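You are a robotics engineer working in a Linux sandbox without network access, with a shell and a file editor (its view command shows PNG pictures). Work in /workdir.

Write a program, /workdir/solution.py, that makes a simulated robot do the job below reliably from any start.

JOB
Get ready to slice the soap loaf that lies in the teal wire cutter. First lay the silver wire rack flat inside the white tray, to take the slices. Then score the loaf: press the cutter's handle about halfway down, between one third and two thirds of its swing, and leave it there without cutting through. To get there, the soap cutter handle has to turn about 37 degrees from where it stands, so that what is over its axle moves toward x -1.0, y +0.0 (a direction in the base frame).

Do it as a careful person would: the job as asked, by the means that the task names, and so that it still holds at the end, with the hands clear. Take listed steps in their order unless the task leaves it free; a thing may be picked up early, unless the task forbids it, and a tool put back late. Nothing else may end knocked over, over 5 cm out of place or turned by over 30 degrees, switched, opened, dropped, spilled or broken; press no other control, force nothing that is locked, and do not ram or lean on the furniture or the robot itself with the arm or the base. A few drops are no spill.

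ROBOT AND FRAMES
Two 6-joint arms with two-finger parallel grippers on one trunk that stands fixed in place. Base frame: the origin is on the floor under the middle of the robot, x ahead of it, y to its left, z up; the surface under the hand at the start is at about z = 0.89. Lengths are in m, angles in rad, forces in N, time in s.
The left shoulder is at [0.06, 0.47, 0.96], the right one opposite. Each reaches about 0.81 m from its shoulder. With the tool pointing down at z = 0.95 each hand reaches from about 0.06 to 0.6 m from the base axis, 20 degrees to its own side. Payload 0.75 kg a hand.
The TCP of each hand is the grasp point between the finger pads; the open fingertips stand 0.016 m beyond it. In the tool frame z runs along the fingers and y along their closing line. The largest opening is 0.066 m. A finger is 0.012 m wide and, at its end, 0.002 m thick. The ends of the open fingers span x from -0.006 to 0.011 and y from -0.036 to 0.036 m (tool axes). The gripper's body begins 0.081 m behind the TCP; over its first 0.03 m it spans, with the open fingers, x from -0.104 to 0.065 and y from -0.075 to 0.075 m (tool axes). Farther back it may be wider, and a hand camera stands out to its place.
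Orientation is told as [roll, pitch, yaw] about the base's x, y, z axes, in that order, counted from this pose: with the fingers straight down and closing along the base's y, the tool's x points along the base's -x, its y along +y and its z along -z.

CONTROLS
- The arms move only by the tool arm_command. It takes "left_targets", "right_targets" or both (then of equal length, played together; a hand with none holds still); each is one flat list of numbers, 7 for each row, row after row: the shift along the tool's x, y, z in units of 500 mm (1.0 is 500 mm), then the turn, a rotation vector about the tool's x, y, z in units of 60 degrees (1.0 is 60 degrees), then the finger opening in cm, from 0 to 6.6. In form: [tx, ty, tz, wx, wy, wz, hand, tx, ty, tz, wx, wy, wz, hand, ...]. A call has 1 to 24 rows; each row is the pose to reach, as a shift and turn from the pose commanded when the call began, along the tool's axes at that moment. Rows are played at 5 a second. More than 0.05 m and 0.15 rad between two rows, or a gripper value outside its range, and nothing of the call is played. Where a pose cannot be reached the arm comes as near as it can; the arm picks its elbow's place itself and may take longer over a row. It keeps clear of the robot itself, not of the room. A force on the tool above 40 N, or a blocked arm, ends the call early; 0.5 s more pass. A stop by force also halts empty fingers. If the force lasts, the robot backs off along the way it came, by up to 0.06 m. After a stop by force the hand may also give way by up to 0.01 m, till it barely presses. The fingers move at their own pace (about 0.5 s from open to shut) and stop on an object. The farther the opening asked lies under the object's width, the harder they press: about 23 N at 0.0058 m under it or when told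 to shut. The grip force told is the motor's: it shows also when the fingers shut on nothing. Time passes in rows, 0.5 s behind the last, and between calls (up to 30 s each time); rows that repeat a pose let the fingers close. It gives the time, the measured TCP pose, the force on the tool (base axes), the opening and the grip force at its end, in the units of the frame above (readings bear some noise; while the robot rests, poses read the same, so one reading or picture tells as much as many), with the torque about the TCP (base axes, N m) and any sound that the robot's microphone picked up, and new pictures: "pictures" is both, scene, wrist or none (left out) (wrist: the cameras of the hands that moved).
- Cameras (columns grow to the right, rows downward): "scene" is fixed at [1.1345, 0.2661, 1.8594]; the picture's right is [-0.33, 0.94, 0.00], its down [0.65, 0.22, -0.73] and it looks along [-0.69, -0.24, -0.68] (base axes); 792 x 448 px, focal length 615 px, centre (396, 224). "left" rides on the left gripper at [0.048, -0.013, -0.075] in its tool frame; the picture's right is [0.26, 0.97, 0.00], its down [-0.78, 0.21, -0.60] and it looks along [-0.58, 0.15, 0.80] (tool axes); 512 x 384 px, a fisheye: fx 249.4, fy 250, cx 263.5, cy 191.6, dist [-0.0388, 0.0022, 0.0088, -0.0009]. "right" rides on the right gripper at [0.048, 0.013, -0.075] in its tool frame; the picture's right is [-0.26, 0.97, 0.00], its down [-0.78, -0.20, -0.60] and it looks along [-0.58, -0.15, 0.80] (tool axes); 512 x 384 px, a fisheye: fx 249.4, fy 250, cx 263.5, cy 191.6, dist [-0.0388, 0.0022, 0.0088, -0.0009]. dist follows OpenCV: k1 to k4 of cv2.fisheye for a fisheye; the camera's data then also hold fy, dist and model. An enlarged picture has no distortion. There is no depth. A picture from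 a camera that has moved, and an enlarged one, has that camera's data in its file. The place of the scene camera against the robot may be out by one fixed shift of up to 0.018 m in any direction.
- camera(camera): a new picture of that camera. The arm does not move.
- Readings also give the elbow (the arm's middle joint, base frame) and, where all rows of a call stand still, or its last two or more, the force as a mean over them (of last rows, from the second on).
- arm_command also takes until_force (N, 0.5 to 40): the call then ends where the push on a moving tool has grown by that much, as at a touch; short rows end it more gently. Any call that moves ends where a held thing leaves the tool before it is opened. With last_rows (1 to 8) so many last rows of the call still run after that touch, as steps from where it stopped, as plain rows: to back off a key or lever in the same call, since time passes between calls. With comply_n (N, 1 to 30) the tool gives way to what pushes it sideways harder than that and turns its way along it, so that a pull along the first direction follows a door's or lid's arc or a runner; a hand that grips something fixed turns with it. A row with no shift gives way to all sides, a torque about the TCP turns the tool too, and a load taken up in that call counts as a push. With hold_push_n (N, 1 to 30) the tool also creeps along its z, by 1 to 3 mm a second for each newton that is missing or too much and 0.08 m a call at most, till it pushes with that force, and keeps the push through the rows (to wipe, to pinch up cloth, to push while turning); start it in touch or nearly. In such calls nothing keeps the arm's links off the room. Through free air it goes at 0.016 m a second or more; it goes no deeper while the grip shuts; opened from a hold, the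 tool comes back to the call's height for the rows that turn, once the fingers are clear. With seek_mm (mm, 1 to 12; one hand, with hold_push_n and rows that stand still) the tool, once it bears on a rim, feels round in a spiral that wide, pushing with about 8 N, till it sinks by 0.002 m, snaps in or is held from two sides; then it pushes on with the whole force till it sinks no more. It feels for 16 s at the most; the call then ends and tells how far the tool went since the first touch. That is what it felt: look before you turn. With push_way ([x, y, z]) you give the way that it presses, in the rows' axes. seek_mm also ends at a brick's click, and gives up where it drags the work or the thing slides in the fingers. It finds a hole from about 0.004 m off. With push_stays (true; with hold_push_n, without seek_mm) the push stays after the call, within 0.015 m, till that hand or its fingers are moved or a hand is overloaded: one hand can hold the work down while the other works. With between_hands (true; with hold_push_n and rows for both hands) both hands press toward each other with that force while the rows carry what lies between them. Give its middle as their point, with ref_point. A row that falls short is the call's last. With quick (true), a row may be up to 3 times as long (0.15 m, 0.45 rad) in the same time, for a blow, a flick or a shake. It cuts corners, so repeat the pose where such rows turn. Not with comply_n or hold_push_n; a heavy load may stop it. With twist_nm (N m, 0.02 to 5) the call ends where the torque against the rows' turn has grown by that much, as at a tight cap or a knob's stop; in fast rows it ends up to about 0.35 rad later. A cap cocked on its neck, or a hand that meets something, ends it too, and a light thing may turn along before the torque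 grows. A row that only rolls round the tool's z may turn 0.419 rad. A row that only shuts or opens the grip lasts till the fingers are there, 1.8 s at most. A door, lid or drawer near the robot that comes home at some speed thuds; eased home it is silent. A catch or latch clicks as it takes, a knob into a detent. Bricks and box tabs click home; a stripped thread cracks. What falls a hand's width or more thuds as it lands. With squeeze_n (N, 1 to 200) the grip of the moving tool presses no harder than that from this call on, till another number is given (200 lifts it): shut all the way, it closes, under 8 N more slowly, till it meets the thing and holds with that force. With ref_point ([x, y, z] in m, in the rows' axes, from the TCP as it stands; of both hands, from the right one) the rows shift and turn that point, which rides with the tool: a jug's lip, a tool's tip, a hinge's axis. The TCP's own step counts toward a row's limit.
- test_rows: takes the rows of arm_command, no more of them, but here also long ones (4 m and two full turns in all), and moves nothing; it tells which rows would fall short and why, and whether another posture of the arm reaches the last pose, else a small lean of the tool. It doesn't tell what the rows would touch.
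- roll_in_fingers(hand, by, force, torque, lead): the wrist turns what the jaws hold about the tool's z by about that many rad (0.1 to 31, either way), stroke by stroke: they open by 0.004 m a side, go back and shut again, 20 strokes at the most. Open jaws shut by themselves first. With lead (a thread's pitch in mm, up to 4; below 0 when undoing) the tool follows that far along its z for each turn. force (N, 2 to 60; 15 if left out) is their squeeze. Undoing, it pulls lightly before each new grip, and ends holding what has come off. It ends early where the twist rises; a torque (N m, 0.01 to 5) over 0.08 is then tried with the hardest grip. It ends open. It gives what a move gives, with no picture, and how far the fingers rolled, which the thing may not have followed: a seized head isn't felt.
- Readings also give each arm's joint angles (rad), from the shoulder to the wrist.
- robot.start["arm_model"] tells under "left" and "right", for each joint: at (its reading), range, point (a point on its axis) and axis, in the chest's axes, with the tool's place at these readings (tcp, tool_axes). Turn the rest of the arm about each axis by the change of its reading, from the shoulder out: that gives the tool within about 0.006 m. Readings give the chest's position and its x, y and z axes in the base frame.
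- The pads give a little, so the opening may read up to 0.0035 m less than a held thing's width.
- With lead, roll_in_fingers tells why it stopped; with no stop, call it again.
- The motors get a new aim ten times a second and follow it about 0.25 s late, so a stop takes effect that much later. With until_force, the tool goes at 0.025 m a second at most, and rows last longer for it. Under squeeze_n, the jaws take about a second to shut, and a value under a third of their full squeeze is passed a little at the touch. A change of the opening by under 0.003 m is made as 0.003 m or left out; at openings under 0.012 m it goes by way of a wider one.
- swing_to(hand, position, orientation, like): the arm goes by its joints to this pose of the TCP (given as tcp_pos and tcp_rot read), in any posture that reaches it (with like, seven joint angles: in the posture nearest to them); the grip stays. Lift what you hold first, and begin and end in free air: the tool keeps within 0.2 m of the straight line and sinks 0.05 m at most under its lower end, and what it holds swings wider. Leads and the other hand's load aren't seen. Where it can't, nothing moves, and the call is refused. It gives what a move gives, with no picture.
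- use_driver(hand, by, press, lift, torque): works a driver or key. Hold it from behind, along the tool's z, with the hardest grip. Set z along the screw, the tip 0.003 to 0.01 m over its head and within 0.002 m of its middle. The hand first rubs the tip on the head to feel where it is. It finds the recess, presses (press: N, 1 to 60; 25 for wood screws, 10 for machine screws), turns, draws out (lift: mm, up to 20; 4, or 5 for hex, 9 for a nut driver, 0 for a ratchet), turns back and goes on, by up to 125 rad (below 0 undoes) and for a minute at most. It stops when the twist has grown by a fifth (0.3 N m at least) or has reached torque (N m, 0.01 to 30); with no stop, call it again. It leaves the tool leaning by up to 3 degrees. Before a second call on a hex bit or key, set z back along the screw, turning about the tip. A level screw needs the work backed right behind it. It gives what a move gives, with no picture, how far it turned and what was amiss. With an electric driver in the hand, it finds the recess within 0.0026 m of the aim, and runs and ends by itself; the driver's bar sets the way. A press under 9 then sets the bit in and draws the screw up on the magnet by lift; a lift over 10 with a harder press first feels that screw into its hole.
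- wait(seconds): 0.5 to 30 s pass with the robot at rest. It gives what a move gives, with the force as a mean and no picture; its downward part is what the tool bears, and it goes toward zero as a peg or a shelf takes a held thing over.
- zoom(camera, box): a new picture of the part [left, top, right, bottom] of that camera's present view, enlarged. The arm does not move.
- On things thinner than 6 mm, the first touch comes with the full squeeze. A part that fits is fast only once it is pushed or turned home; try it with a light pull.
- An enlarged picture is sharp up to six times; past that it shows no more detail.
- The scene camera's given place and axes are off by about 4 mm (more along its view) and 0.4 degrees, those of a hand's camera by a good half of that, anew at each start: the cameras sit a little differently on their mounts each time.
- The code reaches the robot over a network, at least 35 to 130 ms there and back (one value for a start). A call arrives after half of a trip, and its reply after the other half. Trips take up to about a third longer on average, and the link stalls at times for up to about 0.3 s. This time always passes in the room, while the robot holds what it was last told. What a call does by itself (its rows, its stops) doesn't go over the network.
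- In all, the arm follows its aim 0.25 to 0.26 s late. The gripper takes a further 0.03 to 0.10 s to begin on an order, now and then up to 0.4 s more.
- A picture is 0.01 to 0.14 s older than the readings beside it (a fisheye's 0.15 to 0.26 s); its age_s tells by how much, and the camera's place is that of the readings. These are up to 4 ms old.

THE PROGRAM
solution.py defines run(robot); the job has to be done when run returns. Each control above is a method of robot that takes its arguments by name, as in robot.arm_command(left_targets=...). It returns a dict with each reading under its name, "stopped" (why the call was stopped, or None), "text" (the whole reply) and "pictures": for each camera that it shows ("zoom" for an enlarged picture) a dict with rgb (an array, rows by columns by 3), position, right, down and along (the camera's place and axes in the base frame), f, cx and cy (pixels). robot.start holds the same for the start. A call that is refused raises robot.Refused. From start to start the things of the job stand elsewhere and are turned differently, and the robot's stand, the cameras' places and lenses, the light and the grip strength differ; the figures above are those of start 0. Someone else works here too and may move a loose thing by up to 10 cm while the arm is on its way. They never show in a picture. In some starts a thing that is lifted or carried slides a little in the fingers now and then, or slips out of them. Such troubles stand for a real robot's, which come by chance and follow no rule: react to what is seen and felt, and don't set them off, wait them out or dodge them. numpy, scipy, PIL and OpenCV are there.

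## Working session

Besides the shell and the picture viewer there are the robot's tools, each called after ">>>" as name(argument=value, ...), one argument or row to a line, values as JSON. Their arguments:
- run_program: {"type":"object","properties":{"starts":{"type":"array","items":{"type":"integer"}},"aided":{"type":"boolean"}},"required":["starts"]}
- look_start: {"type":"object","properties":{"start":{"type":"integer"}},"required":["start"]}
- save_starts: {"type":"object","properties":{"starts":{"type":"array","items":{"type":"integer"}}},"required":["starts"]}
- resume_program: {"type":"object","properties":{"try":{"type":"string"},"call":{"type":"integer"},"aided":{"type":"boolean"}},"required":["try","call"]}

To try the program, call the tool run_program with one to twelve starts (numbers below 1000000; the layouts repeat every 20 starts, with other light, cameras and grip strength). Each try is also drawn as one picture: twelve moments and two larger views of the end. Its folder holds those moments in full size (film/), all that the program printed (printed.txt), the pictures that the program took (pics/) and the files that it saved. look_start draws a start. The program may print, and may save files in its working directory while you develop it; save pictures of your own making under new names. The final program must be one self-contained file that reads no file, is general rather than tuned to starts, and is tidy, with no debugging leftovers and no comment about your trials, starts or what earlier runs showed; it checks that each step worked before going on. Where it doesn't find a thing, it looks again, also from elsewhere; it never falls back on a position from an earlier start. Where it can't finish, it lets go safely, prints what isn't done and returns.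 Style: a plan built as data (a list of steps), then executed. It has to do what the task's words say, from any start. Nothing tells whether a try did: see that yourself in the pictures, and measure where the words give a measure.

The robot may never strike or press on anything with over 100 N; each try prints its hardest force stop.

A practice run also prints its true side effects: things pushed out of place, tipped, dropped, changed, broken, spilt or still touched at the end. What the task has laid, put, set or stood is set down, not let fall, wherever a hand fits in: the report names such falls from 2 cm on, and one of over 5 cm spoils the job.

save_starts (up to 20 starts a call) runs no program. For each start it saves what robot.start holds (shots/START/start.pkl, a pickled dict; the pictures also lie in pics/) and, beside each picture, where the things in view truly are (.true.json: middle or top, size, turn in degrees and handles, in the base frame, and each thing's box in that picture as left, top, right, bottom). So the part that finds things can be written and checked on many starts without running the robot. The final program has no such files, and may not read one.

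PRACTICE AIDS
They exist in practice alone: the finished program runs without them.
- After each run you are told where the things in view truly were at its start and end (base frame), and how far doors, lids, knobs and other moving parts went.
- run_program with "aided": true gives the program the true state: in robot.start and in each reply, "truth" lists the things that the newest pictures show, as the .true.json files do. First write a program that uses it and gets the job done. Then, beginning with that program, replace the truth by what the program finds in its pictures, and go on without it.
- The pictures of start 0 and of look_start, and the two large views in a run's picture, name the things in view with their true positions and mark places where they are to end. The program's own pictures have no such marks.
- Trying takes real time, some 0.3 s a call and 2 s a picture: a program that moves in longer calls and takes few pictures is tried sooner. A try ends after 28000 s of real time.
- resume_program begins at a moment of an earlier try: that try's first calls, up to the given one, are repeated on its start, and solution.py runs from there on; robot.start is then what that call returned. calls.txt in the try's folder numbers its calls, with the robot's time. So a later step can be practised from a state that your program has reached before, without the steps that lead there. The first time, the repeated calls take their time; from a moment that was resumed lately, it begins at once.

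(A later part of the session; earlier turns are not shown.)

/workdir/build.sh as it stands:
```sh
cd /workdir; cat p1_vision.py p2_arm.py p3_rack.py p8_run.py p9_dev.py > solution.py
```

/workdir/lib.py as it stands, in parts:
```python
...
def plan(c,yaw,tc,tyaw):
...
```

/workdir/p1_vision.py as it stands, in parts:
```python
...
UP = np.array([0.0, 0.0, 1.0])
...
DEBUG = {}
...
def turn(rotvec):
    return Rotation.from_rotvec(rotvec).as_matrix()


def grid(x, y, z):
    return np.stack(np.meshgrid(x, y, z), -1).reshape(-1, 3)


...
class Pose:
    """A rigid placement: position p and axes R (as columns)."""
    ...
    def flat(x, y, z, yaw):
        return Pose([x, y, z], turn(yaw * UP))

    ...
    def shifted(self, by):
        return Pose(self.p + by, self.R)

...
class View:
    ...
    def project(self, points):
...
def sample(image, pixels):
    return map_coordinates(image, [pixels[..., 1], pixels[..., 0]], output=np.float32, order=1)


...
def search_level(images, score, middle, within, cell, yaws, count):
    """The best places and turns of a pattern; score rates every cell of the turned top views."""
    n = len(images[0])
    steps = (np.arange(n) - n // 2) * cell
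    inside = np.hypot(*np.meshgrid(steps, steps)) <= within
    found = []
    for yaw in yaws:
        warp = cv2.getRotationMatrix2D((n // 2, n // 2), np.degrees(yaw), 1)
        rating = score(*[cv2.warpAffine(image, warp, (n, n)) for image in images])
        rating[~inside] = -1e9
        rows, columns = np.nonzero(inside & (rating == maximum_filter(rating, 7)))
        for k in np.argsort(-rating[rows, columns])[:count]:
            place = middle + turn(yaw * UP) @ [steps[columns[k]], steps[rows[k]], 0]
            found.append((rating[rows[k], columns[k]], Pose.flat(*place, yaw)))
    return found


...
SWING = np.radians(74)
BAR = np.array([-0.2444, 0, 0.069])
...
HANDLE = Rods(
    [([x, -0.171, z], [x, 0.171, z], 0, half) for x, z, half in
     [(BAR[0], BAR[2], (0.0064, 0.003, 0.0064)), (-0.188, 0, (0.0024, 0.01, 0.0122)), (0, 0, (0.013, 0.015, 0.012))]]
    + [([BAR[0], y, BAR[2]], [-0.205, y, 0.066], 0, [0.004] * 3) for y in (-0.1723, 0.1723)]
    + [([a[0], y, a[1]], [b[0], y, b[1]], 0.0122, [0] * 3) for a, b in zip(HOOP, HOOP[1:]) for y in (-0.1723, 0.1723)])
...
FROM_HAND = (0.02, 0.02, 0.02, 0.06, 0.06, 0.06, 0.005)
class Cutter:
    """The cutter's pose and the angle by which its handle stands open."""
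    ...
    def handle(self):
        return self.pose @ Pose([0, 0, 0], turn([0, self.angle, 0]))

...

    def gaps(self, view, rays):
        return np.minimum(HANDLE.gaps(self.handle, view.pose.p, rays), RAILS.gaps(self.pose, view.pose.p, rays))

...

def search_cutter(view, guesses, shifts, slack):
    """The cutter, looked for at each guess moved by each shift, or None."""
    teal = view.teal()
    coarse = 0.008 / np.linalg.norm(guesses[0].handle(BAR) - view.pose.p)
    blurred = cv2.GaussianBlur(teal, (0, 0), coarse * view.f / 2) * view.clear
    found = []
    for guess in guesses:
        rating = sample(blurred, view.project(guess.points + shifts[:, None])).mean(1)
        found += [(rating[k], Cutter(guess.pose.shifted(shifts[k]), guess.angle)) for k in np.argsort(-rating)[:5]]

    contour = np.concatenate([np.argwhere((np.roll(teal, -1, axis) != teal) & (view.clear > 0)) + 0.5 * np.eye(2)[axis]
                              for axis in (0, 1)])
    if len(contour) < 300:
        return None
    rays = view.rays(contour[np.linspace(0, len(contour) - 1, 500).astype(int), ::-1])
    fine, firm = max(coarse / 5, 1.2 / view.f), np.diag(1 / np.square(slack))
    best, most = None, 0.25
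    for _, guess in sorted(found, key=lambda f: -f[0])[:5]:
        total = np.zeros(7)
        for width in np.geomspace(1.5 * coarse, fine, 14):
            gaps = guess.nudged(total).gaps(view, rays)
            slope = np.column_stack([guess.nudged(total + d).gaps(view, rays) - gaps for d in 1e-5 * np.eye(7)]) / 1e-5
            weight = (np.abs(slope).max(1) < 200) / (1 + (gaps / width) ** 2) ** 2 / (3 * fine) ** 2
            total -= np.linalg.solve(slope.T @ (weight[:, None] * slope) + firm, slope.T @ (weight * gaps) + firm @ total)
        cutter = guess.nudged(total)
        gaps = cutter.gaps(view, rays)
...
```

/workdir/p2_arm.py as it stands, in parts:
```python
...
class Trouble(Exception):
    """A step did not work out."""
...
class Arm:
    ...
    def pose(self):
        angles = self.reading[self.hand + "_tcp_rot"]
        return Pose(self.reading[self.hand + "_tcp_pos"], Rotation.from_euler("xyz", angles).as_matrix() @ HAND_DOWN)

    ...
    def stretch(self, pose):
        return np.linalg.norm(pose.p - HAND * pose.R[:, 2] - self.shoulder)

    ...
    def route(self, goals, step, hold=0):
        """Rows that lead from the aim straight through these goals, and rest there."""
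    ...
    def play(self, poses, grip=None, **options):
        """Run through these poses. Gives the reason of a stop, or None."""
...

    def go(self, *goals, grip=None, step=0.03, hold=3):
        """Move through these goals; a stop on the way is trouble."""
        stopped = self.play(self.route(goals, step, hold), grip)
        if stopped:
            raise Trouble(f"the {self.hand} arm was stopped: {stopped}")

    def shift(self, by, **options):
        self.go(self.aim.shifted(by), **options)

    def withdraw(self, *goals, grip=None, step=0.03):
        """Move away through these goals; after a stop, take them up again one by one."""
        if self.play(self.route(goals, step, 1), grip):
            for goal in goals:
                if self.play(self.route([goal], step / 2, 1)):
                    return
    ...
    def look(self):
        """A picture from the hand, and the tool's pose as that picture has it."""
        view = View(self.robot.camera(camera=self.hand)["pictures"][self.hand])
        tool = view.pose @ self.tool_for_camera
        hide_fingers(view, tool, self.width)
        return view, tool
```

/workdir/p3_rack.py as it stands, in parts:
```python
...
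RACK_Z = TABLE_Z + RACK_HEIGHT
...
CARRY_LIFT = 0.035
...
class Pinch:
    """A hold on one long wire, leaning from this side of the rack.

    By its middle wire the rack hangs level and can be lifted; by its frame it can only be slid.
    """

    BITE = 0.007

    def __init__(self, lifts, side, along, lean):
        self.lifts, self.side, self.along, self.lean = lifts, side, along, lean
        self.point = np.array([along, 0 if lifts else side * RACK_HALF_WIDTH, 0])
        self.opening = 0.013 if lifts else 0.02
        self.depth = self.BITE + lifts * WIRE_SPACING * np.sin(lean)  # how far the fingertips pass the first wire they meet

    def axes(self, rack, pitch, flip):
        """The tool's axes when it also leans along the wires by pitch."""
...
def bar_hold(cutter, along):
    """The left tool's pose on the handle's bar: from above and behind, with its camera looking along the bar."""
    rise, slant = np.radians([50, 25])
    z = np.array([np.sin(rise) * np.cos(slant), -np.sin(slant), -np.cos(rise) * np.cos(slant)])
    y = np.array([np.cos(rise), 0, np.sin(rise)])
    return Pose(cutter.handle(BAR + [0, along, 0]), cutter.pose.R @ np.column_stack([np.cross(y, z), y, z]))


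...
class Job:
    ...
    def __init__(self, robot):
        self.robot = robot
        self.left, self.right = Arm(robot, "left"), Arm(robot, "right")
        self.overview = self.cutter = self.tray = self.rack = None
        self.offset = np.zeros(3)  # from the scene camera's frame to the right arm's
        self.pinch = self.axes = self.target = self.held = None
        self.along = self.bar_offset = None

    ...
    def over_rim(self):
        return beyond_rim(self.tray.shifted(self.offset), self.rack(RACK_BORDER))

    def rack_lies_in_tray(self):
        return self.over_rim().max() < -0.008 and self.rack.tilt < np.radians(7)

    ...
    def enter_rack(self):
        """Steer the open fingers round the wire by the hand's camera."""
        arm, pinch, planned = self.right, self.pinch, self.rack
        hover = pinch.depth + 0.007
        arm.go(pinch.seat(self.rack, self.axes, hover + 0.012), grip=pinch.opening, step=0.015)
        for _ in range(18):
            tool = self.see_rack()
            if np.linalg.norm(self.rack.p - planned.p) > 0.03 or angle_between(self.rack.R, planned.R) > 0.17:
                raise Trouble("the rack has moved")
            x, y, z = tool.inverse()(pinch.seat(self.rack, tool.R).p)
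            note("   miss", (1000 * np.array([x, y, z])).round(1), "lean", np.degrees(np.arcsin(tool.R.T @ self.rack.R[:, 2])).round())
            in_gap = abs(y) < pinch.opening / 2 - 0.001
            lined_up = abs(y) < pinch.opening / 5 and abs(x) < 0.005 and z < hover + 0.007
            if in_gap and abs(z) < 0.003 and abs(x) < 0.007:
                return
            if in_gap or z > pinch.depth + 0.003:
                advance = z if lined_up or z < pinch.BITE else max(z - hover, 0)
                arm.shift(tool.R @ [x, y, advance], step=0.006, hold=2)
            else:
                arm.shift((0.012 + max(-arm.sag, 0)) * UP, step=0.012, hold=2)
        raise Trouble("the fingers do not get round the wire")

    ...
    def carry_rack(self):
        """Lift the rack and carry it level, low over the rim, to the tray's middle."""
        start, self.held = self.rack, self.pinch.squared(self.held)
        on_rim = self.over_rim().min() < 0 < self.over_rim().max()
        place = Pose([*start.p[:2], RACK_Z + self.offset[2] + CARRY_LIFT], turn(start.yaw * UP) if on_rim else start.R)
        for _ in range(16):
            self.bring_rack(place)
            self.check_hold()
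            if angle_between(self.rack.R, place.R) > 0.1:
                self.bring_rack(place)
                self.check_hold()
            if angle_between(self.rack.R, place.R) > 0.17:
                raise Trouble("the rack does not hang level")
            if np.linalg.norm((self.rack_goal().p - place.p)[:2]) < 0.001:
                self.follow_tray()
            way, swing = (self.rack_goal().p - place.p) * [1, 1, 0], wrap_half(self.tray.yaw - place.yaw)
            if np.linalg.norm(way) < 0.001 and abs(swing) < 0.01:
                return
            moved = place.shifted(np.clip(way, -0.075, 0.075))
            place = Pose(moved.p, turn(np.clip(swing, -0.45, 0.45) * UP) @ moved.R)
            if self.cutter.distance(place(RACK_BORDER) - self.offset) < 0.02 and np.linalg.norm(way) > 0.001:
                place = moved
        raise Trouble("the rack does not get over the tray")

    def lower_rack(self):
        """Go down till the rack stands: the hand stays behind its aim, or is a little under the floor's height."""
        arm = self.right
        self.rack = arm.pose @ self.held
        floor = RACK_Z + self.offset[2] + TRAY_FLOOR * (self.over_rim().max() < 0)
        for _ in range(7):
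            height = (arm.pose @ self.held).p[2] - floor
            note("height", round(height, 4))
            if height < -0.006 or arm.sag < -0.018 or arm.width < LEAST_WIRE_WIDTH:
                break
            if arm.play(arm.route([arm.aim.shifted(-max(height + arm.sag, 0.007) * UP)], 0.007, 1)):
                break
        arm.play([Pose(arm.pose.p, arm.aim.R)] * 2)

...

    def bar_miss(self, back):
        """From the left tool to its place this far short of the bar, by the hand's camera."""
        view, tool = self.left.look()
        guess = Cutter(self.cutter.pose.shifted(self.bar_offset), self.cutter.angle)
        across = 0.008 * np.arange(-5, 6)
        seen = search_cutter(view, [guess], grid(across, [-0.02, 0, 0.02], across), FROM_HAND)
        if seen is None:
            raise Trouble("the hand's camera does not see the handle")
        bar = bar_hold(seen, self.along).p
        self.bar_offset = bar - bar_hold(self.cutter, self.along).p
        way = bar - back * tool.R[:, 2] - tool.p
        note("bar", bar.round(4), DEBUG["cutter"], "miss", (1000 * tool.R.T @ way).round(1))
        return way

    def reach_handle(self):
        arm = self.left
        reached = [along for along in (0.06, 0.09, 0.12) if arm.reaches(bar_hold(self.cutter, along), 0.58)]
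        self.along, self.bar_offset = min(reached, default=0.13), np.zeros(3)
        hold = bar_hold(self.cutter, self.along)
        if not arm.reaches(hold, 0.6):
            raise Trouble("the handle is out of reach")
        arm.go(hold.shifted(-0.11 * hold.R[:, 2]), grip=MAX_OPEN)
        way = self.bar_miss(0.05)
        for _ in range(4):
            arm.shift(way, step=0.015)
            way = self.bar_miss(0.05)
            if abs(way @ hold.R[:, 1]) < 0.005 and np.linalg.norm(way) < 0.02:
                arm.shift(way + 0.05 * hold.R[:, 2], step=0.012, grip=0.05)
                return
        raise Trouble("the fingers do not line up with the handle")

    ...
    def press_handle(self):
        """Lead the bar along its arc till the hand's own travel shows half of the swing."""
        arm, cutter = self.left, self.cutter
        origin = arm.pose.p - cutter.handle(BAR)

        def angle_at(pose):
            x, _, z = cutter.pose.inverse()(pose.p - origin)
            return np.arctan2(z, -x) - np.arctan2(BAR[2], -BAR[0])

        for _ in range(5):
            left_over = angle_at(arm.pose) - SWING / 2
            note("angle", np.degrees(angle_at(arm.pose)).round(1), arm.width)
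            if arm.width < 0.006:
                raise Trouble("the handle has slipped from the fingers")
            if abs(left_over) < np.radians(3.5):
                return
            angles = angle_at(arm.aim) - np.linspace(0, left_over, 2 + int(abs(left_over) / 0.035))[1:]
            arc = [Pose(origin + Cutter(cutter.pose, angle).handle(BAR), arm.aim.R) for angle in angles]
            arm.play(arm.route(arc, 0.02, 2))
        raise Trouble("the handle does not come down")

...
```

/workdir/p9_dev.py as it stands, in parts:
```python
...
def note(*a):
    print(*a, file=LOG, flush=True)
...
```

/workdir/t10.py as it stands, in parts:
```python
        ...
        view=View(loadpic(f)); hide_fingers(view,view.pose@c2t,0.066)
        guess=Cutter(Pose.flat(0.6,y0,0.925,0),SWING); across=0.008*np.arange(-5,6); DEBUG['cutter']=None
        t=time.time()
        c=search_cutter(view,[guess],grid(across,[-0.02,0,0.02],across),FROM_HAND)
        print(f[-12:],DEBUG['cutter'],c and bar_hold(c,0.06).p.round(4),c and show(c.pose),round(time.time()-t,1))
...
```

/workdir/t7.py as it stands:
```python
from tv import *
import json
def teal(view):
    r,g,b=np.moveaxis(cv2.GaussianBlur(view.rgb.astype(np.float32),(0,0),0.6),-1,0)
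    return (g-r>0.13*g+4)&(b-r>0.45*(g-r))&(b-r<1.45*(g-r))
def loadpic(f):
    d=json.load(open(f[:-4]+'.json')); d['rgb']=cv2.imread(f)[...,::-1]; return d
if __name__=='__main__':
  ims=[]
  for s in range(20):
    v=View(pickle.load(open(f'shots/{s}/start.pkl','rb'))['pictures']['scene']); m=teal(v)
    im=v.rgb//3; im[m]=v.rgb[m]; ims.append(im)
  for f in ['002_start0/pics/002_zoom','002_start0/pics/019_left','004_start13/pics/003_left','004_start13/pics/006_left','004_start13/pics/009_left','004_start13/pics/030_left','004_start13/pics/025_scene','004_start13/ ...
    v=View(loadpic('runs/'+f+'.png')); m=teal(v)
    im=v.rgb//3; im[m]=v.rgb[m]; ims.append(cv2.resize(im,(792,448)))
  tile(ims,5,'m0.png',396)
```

View /workdir/m0.png

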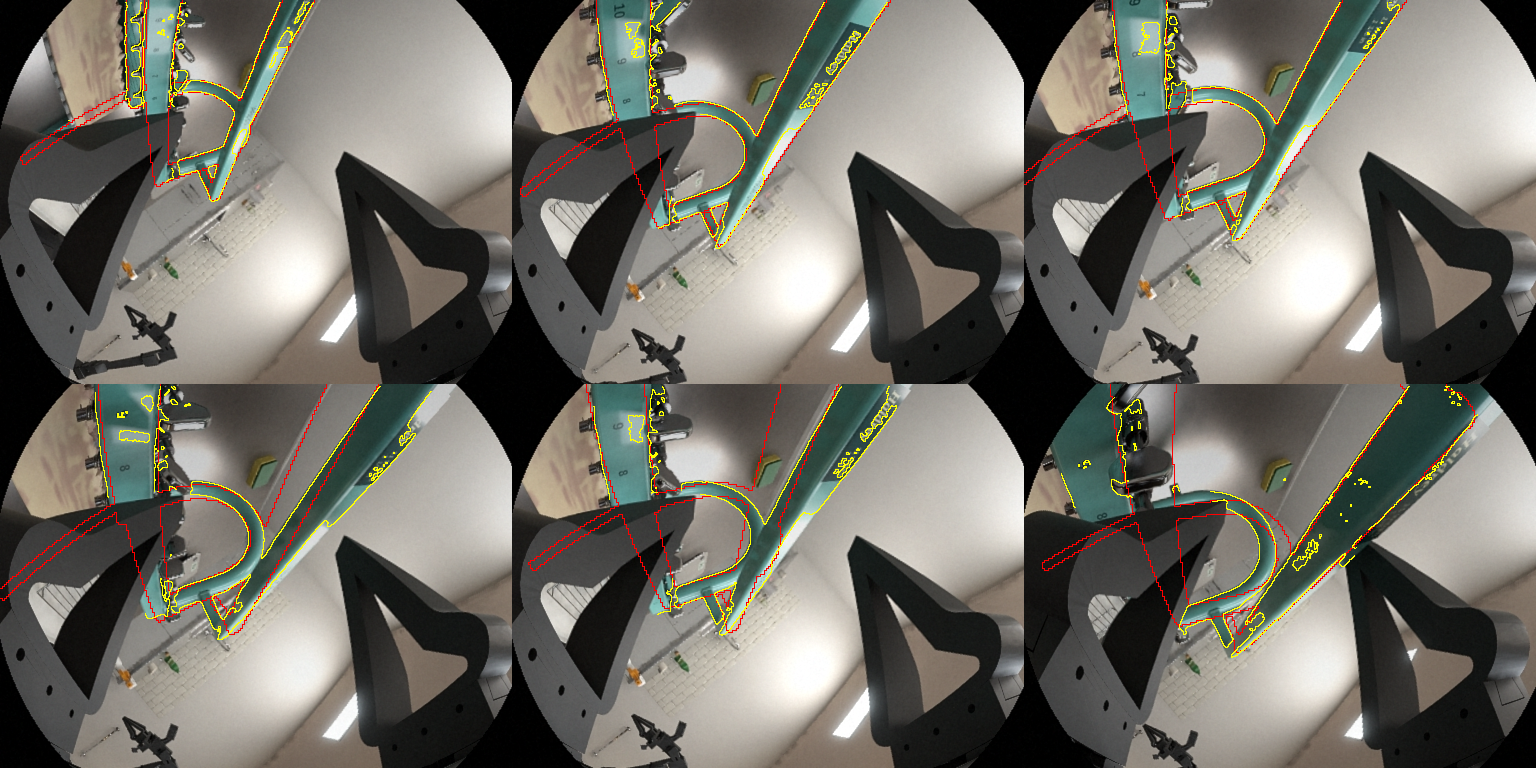

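```bash
cd /workdir && python - <<'EOF'
s=open('p1_vision.py').read()
s=s.replace('''def search_cutter(view, guesses, shifts, slack):
    """The cutter, looked for at each guess moved by each shift, or None."""''','''def search_cutter(view, guesses, shifts, slack, least=0.25):
    """The cutter, looked for at the first guess itself and at each guess moved by each shift; or None."""''')
s=s.replace('''    found = []
    for guess in guesses:
        rating = sample(blurred, view.project(guess.points + shifts[:, None])).mean(1)
        found += [(rating[k], Cutter(guess.pose.shifted(shifts[k]), guess.angle)) for k in np.argsort(-rating)[:5]]
''','''    found = [(np.inf, guesses[0])]
    for guess in guesses:
        rating = sample(blurred, view.project(guess.points + shifts[:, None])).mean(1)
        found.append((rating.max(), Cutter(guess.pose.shifted(shifts[rating.argmax()]), guess.angle)))
''')
s=s.replace("    best, most = None, 0.25\n    for _, guess in sorted(found, key=lambda f: -f[0])[:5]:","    best, most = None, least\n    for _, guess in sorted(found, key=lambda f: -f[0])[:8]:")
s=s.replace('''    def gaps(self, view, rays):
        return np.minimum(HANDLE''','''    def tilted(self, rotvec):
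        """The cutter turned about the middle of its bar."""
        bar = self.handle(BAR)
        return Cutter(Pose(bar - turn(rotvec) @ bar, turn(rotvec)) @ self.pose, self.angle)

    def gaps(self, view, rays):
        return np.minimum(HANDLE''')
open('p1_vision.py','w').write(s)
s=open('t10.py').read()
s=s.replace("guess=Cutter(Pose.flat(0.6,y0,0.925,0),SWING); across","guess=c if TR and c else Cutter(Pose.flat(0.6,y0,0.925,0),SWING); across")
s=s.replace("search_cutter(view,[guess],grid(across,[-0.02,0,0.02],across),FROM_HAND)","search_cutter(view,[guess.tilted(t) for t in grid(*[[0,-0.08,0.08]]*3)],grid(across,[-0.02,0,0.02],across),FROM_HAND)")
s=s.replace("ims=[]\n","ims=[]; c=None; TR=int(sys.argv[4])\n")
open('t10.py','w').write(s)
EOF
sh build.sh; python t10.py runs/010_start11 0.2 22 0;  python t10.py runs/010_start11 0.2 22 1; cat t9.py | head -20
```

```text
067_left.png (0.62, 0.93) [0.6015 0.2668 1.1617] [0.5878 0.2307 0.9036 rpy [ 5.2  2.9 -2.5]] 0.9
070_left.png (0.6, 0.92) [0.6023 0.2442 1.1631] [0.5891 0.2128 0.9044 rpy [ 6.3  3.  -0.8]] 0.9
072_left.png (0.68, 0.95) [0.6035 0.2587 1.1686] [0.5921 0.2259 0.9100 rpy [ 6.   2.5 -1.9]] 0.9
074_left.png (0.65, 0.93) [0.604  0.2424 1.1656] [0.5903 0.2112 0.9069 rpy [ 6.4  3.2 -0.4]] 0.9
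077_left.png (0.65, 0.95) [0.6027 0.2443 1.1651] [0.5923 0.2134 0.9062 rpy [ 6.5  2.4 -0.8]] 0.8
079_left.png (0.61, 0.92) [0.6107 0.237  1.1648] [0.5807 0.2018 0.9079 rpy [5.7 7.  0.8]] 0.8
087_left.png (0.65, 0.96) [0.6005 0.2582 1.1599] [0.5864 0.2252 0.9014 rpy [ 6.   3.2 -1.4]] 0.9
090_left.png (0.61, 0.94) [0.6035 0.2606 1.165 ] [0.5867 0.2246 0.9071 rpy [ 5.2  3.6 -2.4]] 0.9
092_left.png (0.56, 0.92) [0.6023 0.2474 1.1645] [0.5910 0.2150 0.9058 rpy [ 6.1  2.5 -1.6]] 0.9
094_left.png (0.52, 0.82) [0.6025 0.2437 1.1624] [0.5862 0.2100 0.9041 rpy [ 5.8  3.7 -1.4]] 0.9
096_left.png (0.6, 0.9) [0.6005 0.2552 1.165 ] [0.5905 0.2214 0.9065 rpy [ 5.8  2.1 -2.3]] 0.9
105_left.png (0.58, 0.94) [0.6005 0.2566 1.1598] [0.5856 0.2249 0.9012 rpy [ 6.2  3.4 -1.1]] 0.9
108_left.png (0.6, 0.94) [0.6027 0.2449 1.1634] [0.5884 0.2130 0.9048 rpy [ 6.2  3.3 -0.9]] 0.9
110_left.png (0.6, 0.94) [0.6042 0.2571 1.1662] [0.5870 0.2225 0.9081 rpy [ 5.5  3.8 -2.1]] 1.0
112_left.png (0.59, 0.86) [0.6009 0.2437 1.1621] [0.5894 0.2106 0.9035 rpy [ 5.9  2.5 -1.7]] 1.2
114_left.png (0.6, 0.93) [0.6021 0.242  1.1654] [0.5983 0.2144 0.9059 rpy [ 7.2  1.  -0.5]] 1.1
122_left.png (0.54, 0.98) [0.6038 0.2691 1.1591] [0.5878 0.2314 0.9014 rpy [ 4.8  3.3 -2.9]] 1.1
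124_left.png (0.6, 0.92) [0.6016 0.248  1.1637] [0.5896 0.2156 0.9050 rpy [ 6.1  2.7 -1.5]] 1.1
127_left.png (0.62, 0.91) [0.6045 0.25   1.1654] [0.5882 0.2167 0.9071 rpy [ 5.9  3.6 -1.4]] 1.1
129_left.png (0.67, 0.96) [0.6035 0.2472 1.1667] [0.5931 0.2158 0.9079 rpy [ 6.3  2.4 -1.2]] 1.1
131_left.png (0.6, 0.9) [0.6013 0.2497 1.1632] [0.5875 0.2156 0.9048 rpy [ 5.7  3.  -2.1]] 1.1
067_left.png (0.62, 0.93) [0.6015 0.2668 1.1617] [0.5878 0.2307 0.9036 rpy [ 5.2  2.9 -2.5]] 1.1
070_left.png (0.61, 0.91) [0.6011 0.2514 1.1643] [0.5902 0.2188 0.9057 rpy [ 6.1  2.4 -1.8]] 1.1
072_left.png (0.67, 0.94) [0.6031 0.2546 1.1683] [0.5933 0.2232 0.9095 rpy [ 6.3  2.2 -1.6]] 1.1
074_left.png (0.64, 0.93) [0.6034 0.2433 1.1658] [0.5918 0.2122 0.9070 rpy [ 6.4  2.7 -0.7]] 1.1
077_left.png (0.63, 0.95) [0.6032 0.2481 1.1653] [0.5900 0.2161 0.9067 rpy [ 6.2  3.  -1. ]] 1.1
079_left.png (0.59, 0.93) [0.6093 0.2524 1.1666] [0.5799 0.2167 0.9097 rpy [ 5.3  6.6 -1.1]] 1.0
087_left.png (0.64, 0.95) [0.6001 0.2606 1.1605] [0.5868 0.2272 0.9020 rpy [ 5.9  3.  -1.6]] 1.1
090_left.png (0.6, 0.94) [0.6032 0.2584 1.165 ] [0.5874 0.2232 0.9069 rpy [ 5.4  3.4 -2.2]] 1.2
092_left.png (0.56, 0.92) [0.6016 0.2506 1.1651] [0.5923 0.2179 0.9064 rpy [ 6.   2.  -2.1]] 1.1
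094_left.png (0.5, 0.81) [0.6034 0.2367 1.1614] [0.5862 0.2039 0.9031 rpy [ 6.   3.9 -0.6]] 1.0
096_left.png (0.58, 0.9) [0.6016 0.2496 1.1639] [0.5882 0.2168 0.9054 rpy [ 6.   3.  -1.6]] 1.1
105_left.png (0.55, 0.92) [0.6009 0.2503 1.1587] [0.5847 0.2206 0.9000 rpy [ 6.7  3.8 -0.4]] 1.1
108_left.png (0.59, 0.93) [0.602  0.2507 1.1643] [0.5887 0.2179 0.9058 rpy [ 6.   3.  -1.5]] 1.1
110_left.png (0.59, 0.94) [0.604  0.2536 1.1659] [0.5877 0.2198 0.9076 rpy [ 5.7  3.6 -1.8]] 1.2
112_left.png (0.58, 0.87) [0.6008 0.2493 1.1629] [0.5875 0.2154 0.9045 rpy [ 5.7  3.  -2.1]] 1.1
114_left.png (0.59, 0.91) [0.6023 0.2524 1.1669] [0.5922 0.2216 0.9079 rpy [ 6.5  2.4 -1.2]] 1.1
122_left.png (0.54, 0.96) [0.6017 0.2632 1.1599] [0.5869 0.2285 0.9017 rpy [ 5.5  3.3 -2. ]] 1.1
124_left.png (0.6, 0.92) [0.601  0.2546 1.1647] [0.5894 0.2211 0.9062 rpy [ 5.8  2.6 -2.2]] 1.1
127_left.png (0.61, 0.91) [0.6046 0.2543 1.1659] [0.5879 0.2204 0.9077 rpy [ 5.7  3.7 -1.9]] 1.1
129_left.png (0.66, 0.96) [0.6031 0.2535 1.1676] [0.5934 0.2211 0.9089 rpy [ 6.1  2.1 -1.9]] 1.1
131_left.png (0.6, 0.89) [0.6007 0.2495 1.1633] [0.5891 0.2157 0.9048 rpy [ 5.8  2.5 -2.3]] 1.1
from t7 import *
def show(c): return c and (c.pose.p.round(4).tolist(), np.degrees(Rotation.from_matrix(c.pose.R).as_rotvec()).round(1).tolist(), round(np.degrees(c.angle),1), c.handle(BAR).round(4).tolist(), DEBUG['cutter'])
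def scene(v):
    return search_cutter(v,[Cutter(Pose.flat(0.6,0.15,AXLE_Z,y),a*SWING) for y in np.radians(np.arange(-30,31,10)) for a in (1,0.75,0.5)],grid(np.arange(-.2,.21,.02),np.arange(-.4,.41,.02),[0]),STANDING)
if __name__=='__main__':
  for s in range(20):
    v=View(pickle.load(open(f'shots/{s}/start.pkl','rb'))['pictures']['scene']); t=time.time()
    print(s,truth(s)['soap cutter handle']['pivot'][1],show(scene(v)),round(time.time()-t,1))
  for k,a in zip((2,11,14,16,18,20,22,24,32),(74,74,68.9,62.3,56.2,49.6,43.7,37.8,38)):
    print(a,show(scene(View(loadpic(f'runs/004_start13/pics/{k:03d}_scene.png')))))
  rng=np.random.default_rng(0)
  for f,a,w in [('003',74,.066),('006',74,.066),('009',74,.05),('012',74,.0185),('026',37.8,.0134),('030',38,.05)]:
    v=View(loadpic(f'runs/004_start13/pics/{f}_left.png')); hide_fingers(v,v.pose@mount(13,'left').inverse(),w)
    for i in range(4):
        e=rng.uniform(-.02,.02,3); t=time.time(); r=0.008*np.arange(-5,6)
        print(f,show(search_cutter(v,[Cutter(Pose.flat(*(e+[.6,.1,.931]),0),np.radians(a))],grid(r,[-.02,0,.02],r),FROM_HAND)),round(time.time()-t,1))
```

```bash
cd /workdir && python - <<'EOF'
s=open('p2_arm.py').read()
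a=s.index("    def go(self");b=s.index("    def shift(self")
s=s[:a]+'''    def go(self, *goals, grip=None, step=0.03, hold=3):
        """Move through these goals; a stop on the way is trouble.

        In a stretched arm the joints' friction alone can read as the force limit, so there it goes on once, slowly.
        """
        poses = self.route(goals, step, hold)
        stopped = self.play(poses, grip)
        if stopped and "force" in stopped and self.stretch(self.pose) > 0.52:
            nearest = int(np.argmin([np.linalg.norm(pose.p - self.pose.p) for pose in poses]))
            stopped = self.play(self.route(poses[nearest:], step / 2))
        if stopped:
            raise Trouble(f"the {self.hand} arm was stopped: {stopped}")

'''+s[b:]
open('p2_arm.py','w').write(s)

s=open('p3_rack.py').read()
s=s.replace("    BITE = 0.007\n","    BITE = 0.0075\n")
s=s.replace("if in_gap and abs(z) < 0.003 and abs(x) < 0.007:","if in_gap and abs(z) < 0.0025 and abs(x) < 0.007:")
s=s.replace('''        """Go down till the rack stands: the hand stays behind its aim, or is a little under the floor's height."""''','''        """Go down till the rack stands: it is at the floor's height, or the hand is held up."""''')
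s=s.replace("if height < -0.006 or arm.sag < -0.018 or","if height < 0.001 or arm.sag < -0.013 or")
s=s.replace("-max(height + arm.sag, 0.007) * UP","-max(height + arm.sag, 0.005) * UP")
s=s.replace('''                raise Trouble("the rack does not hang level")
''','''                raise Trouble("the rack does not hang level")
            if self.held(self.pinch.point)[2] > 0.0135 and not self.rack_crosses_rim():
                raise Trouble("the wire is sliding out of the fingers")
''')
s=s.replace('''        on_rim = self.over_rim().min() < 0 < self.over_rim().max()
        place = Pose([*start.p[:2], RACK_Z + self.offset[2] + CARRY_LIFT], turn(start.yaw * UP) if on_rim else start.R)
''','''        level = turn(start.yaw * UP) if self.rack_crosses_rim() else start.R
        place = Pose([*start.p[:2], RACK_Z + self.offset[2] + CARRY_LIFT], level)
''')
s=s.replace('''    def rack_lies_in_tray(self):''','''    def rack_crosses_rim(self):
        return self.over_rim().min() < 0 < self.over_rim().max()

    def rack_lies_in_tray(self):''')
a=s.index("    def bar_miss(self");b=s.index("    def reach_handle")
s=s[:a]+'''    def bar_miss(self, back):
        """From the left tool to its place this far short of the bar, by the hand's camera."""
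        view, tool = self.left.look()
        guesses = [self.handle_seen.tilted(by) for by in grid(*3 * [[0, -0.08, 0.08]])]
        across = 0.008 * np.arange(-5, 6)
        seen = search_cutter(view, guesses, grid(across, [-0.02, 0, 0.02], across), FROM_HAND, least=0.4)
        if seen is None and back > 0:  # right at the bar little else shows, and the look before holds
            raise Trouble("the hand's camera does not see the handle")
        self.handle_seen = seen or self.handle_seen
        way = bar_hold(self.handle_seen, self.along).p - back * tool.R[:, 2] - tool.p
        note("bar", seen and bar_hold(seen, self.along).p.round(4), DEBUG["cutter"], "miss", (1000 * tool.R.T @ way).round(1))
        return way

'''+s[b:]
s=s.replace("self.along, self.bar_offset = min(reached, default=0.13), np.zeros(3)","self.along, self.handle_seen = min(reached, default=0.13), self.cutter")
s=s.replace("self.along = self.bar_offset = None","self.along = self.handle_seen = None")
s=s.replace("np.linalg.norm(way) < 0.02:\n                arm.shift(way + 0.05","np.linalg.norm(way) < 0.025:\n                arm.shift(way + 0.05")
s=s.replace('''            angles = angle_at(arm.aim) - np.linspace(0, left_over, 2 + int(abs(left_over) / 0.035))[1:]''','''            way = left_over + 0.035 * np.sign(left_over)  # the hand trails its aim
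            angles = angle_at(arm.aim) - np.linspace(0, way, 2 + int(abs(way) / 0.035))[1:]''')
open('p3_rack.py','w').write(s)
EOF
sh build.sh; python t9.py 2>&1 | head -29 | cut -c1-140
```

```text
0 0.15 ([0.6058, 0.1474, 0.9236], [-0.0, -0.0, 0.5], np.float64(75.8), [0.6128, 0.1477, 1.1775], (np.float64(0.52), np.float64(0.75))) 1.2
1 0.1 ([0.6077, 0.09, 0.9294], [-0.0, 0.0, 0.2], np.float64(73.4), [0.6042, 0.09, 1.1833], (np.float64(0.77), np.float64(0.92))) 1.2
2 0.1 ([0.5852, 0.1013, 0.9264], [0.1, 0.0, 0.2], np.float64(74.6), [0.5867, 0.101, 1.1804], (np.float64(0.78), np.float64(0.97))) 1.2
3 0.2 ([0.5982, 0.187, 0.9314], [0.0, 0.0, 0.4], np.float64(74.2), [0.598, 0.1869, 1.1853], (np.float64(0.82), np.float64(0.95))) 1.1
4 0.1 ([0.5988, 0.1041, 0.9292], [0.1, 0.0, -0.0], np.float64(73.7), [0.5966, 0.1037, 1.1832], (np.float64(0.84), np.float64(0.95))) 1.1
5 0.2 ([0.6011, 0.1934, 0.9307], [-0.1, 0.0, 0.5], np.float64(73.9), [0.5999, 0.1938, 1.1846], (np.float64(0.66), np.float64(0.95))) 1.2
6 0.25 ([0.616, 0.2489, 0.9307], [0.1, 0.0, 0.3], np.float64(74.1), [0.6155, 0.2486, 1.1847], (np.float64(0.69), np.float64(0.9))) 1.2
7 0.1 ([0.6084, 0.0872, 0.9284], [-0.1, -0.0, 0.2], np.float64(73.6), [0.6055, 0.0879, 1.1823], (np.float64(0.59), np.float64(0.76))) 1.1
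8 0.15 ([0.6028, 0.144, 0.9308], [-0.0, -0.0, 0.2], np.float64(74.5), [0.6039, 0.1441, 1.1847], (np.float64(0.76), np.float64(0.95))) 1.2
9 0.1 ([0.6029, 0.1036, 0.9365], [0.2, 0.0, -0.1], np.float64(74.4), [0.6039, 0.1028, 1.1905], (np.float64(0.77), np.float64(0.94))) 1.2
10 0.15 ([0.6048, 0.1374, 0.9315], [0.0, 0.0, -0.1], np.float64(74.6), [0.6063, 0.1373, 1.1854], (np.float64(0.79), np.float64(0.94))) 1.1
11 0.2 ([0.5907, 0.1958, 0.9272], [0.0, 0.0, 0.7], np.float64(74.8), [0.5931, 0.1957, 1.1811], (np.float64(0.69), np.float64(0.86))) 1.2
12 0.1 ([0.5998, 0.0984, 0.9285], [0.0, -0.0, 0.4], np.float64(74.0), [0.599, 0.0983, 1.1825], (np.float64(0.77), np.float64(0.94))) 1.2
13 0.1 ([0.5927, 0.0853, 0.9334], [-0.0, -0.0, 0.3], np.float64(74.7), [0.5947, 0.0855, 1.1874], (np.float64(0.76), np.float64(0.94))) 1.1
14 0.1 ([0.6113, 0.1085, 0.9296], [0.1, -0.0, 0.1], np.float64(74.3), [0.6114, 0.1081, 1.1835], (np.float64(0.62), np.float64(0.8))) 1.1
15 0.1 ([0.5873, 0.1037, 0.93], [0.0, -0.0, -0.1], np.float64(74.3), [0.5877, 0.1037, 1.1839], (np.float64(0.55), np.float64(0.87))) 1.1
16 0.1 ([0.5977, 0.1011, 0.9309], [0.1, 0.0, 0.3], np.float64(74.6), [0.5993, 0.1007, 1.1848], (np.float64(0.82), np.float64(0.96))) 1.1
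17 0.15 ([0.6127, 0.1536, 0.9329], [0.1, 0.0, -0.1], np.float64(73.6), [0.61, 0.153, 1.1869], (np.float64(0.56), np.float64(0.79))) 1.1
18 0.2 ([0.6049, 0.1959, 0.9298], [-0.0, -0.0, 0.7], np.float64(74.2), [0.6048, 0.1961, 1.1837], (np.float64(0.73), np.float64(0.84))) 1.1
19 0.1 ([0.5965, 0.0985, 0.9284], [-0.3, 0.0, -0.2], np.float64(75.6), [0.6028, 0.0997, 1.1823], (np.float64(0.51), np.float64(0.8))) 1.0
74 ([0.592, 0.0863, 0.9323], [-0.0, -0.0, 0.4], np.float64(74.8), [0.5944, 0.0865, 1.1862], (np.float64(0.76), np.float64(0.94)))
74 ([0.5924, 0.0859, 0.9329], [-0.1, 0.0, 0.5], np.float64(74.8), [0.5948, 0.0863, 1.1868], (np.float64(0.76), np.float64(0.94)))
68.9 ([0.5916, 0.0858, 0.933], [-0.1, -0.0, 0.4], np.float64(70.1), [0.5732, 0.0861, 1.1863], (np.float64(0.78), np.float64(0.94)))
62.3 ([0.5931, 0.0834, 0.9345], [-0.1, 0.0, 0.0], np.float64(62.5), [0.5414, 0.0836, 1.1831], (np.float64(0.79), np.float64(0.93)))
56.2 ([0.5919, 0.0853, 0.9326], [-0.1, 0.0, 0.3], np.float64(56.6), [0.5151, 0.0853, 1.1747], (np.float64(0.79), np.float64(0.93)))
49.6 ([0.5915, 0.0862, 0.9314], [-0.1, 0.0, 0.3], np.float64(50.6), [0.4897, 0.0861, 1.1641], (np.float64(0.79), np.float64(0.92)))
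43.7 ([0.5922, 0.0867, 0.9311], [-0.1, 0.0, 0.3], np.float64(44.4), [0.466, 0.0862, 1.1515], (np.float64(0.77), np.float64(0.92)))
37.8 ([0.5935, 0.0857, 0.9325], [-0.1, 0.0, 0.2], np.float64(38.1), [0.4438, 0.0853, 1.1377], (np.float64(0.77), np.float64(0.93)))
38 ([0.5933, 0.0858, 0.9323], [-0.1, 0.0, 0.3], np.float64(38.3), [0.4444, 0.0852, 1.138], (np.float64(0.78), np.float64(0.93)))
```

```bash
cd /workdir && cat > summ.py <<'EOF'
import sys,glob,re
for d in sorted(glob.glob(f'runs/{sys.argv[1]}_start*'),key=lambda d:int(d.split('start')[1])):
    L=open(d+'/log.txt').read().split('\n'); out=[]; n=0; zs=[]; ang=[]
    for l in L:
        if l.startswith('   miss'): n+=1
        if l.startswith('plan'): plan=l.split(')')[0][6:]
        if l.startswith('== enter'): out.append('\n   ['+','.join(plan.replace(' ','').split(',')[:6])+']'); n=0
        if l.startswith('pinched'): out.append(f'n={n} w={l.split()[1]} bite={16-float(l.split("[")[-1].strip(" ]").split()[-1]):.1f}')
        if l.startswith('offset'): out.append('off'+str([round(1000*float(v)) for v in l.split('[')[1].split(']')[0].split()]).replace(' ','')+('?' if 'None' in l else '')); oz=float(l.split('[')[1].split(']')[0].split()[2]); out.append('z:')
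        if l.startswith('   hold') and 'z:' in out[-12:] and out[-1][0] not in '\nn': out.append('N' if 'None' in l else str(round(1000*(float(l.split()[3])-0.9105-oz))))
        if l.startswith('height'): out.append('h%d'%round(1000*float(l.split()[1])))
        if l.startswith('TROUBLE'): out.append('!!'+l[8:75])
        if 'passed its limit' in l and not l.startswith('TROUBLE'): out.append('F40')
        if 'out of reach' in l and not l.startswith('TROUBLE'): out.append('OOR')
        if l.startswith('rack in scene'): out.append('rim'+l.split()[-1])
        if l.startswith('== reach_handle'): out.append('\n   H')
        if l.startswith('bar'): out.append(re.findall(r'\((0\.\d+)',l)[0] if 'None' not in l else 'None')
        if l.startswith('angle'): out.append(l[6:].replace(' ','/'))
    print(d[5:],' '.join(out),'end',[l for l in L if l.startswith('cutter')][-1].split(']]')[1])
EOF
python summ.py 010
```

```text
010_start0 rim0.214 
   [True,-1,0,-12,12,1] n=4 w=0.0017 bite=6.8 off[-10,4,6] z: 34 F40 !!the right arm was stopped: stopped in row 3 (right hand): the force h21 h-4 h-5 h-6 h-12 rim0.166 
   [True,-1,0,-3,6,-1] n=3 w=0.0017 bite=7.8 off[-10,2,2] z: 32 36 36 35 h32 h1 h-2 h-4 h-12 rim-0.032 
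   H 0.56 0.69 0.45 75.7/0.0173 39.9/0.0136 end  37.8 (0.52, 0.84)
010_start1 rim0.243 
   [False,-1,0,-9,15,1] n=3 w=0.0024 bite=4.8 off[-10,12,3] z: h2 h-2 h-2 h-2 h-1 h-3 rim0.164 
   [True,-1,0,-3,3,-1] n=3 w=0.0018 bite=7.3 off[-10,5,0] z: 33 37 39 37 h32 h3 h1 h-1 h-3 h-13 rim-0.038 
   H 0.51 0.65 0.48 73.4/0.0157 39.5/0.0123 end  40.1 (0.69, 0.86)
010_start5 rim0.321 
   [False,-1,0,6,30,1] n=4 w=0.0022 bite=5.0 off[1,2,-4] z: h4 h3 h3 h3 h4 rim0.154 
   [True,-1,0,-9,12,-1] n=4 w=0.0015 bite=9.8 off[-2,11,0] z: 38 40 44 38 39 48 h42 h2 h0 h0 h-6 rim-0.038 
   H 0.56 0.62 0.47 73.9/0.0166 39.1/0.0115 end  40.7 (0.64, 0.84)
010_start11 rim0.284 
   [False,1,0.055,-21,3,1] !!the rack has moved rim0.288 
   [True,1,0,-33,6,1] n=4 w=0.0015 bite=6.5 off[6,3,3] z: 32 35 36 29 !!the right arm was stopped: stopped in row 3 (right hand): the held  rim-0.018 
   H 0.64 0.6 0.39 0.33 0.3 !!the hand's camera does not see the handle 
   H 0.61 0.3 0.29 0.34 0.33 !!the fingers do not line up with the handle 
   H 0.59 0.29 0.32 0.62 0.35 !!the fingers do not line up with the handle 
   H 0.45 0.34 0.31 0.32 0.33 !!the fingers do not line up with the handle end  74.7 (0.63, 0.82)
```

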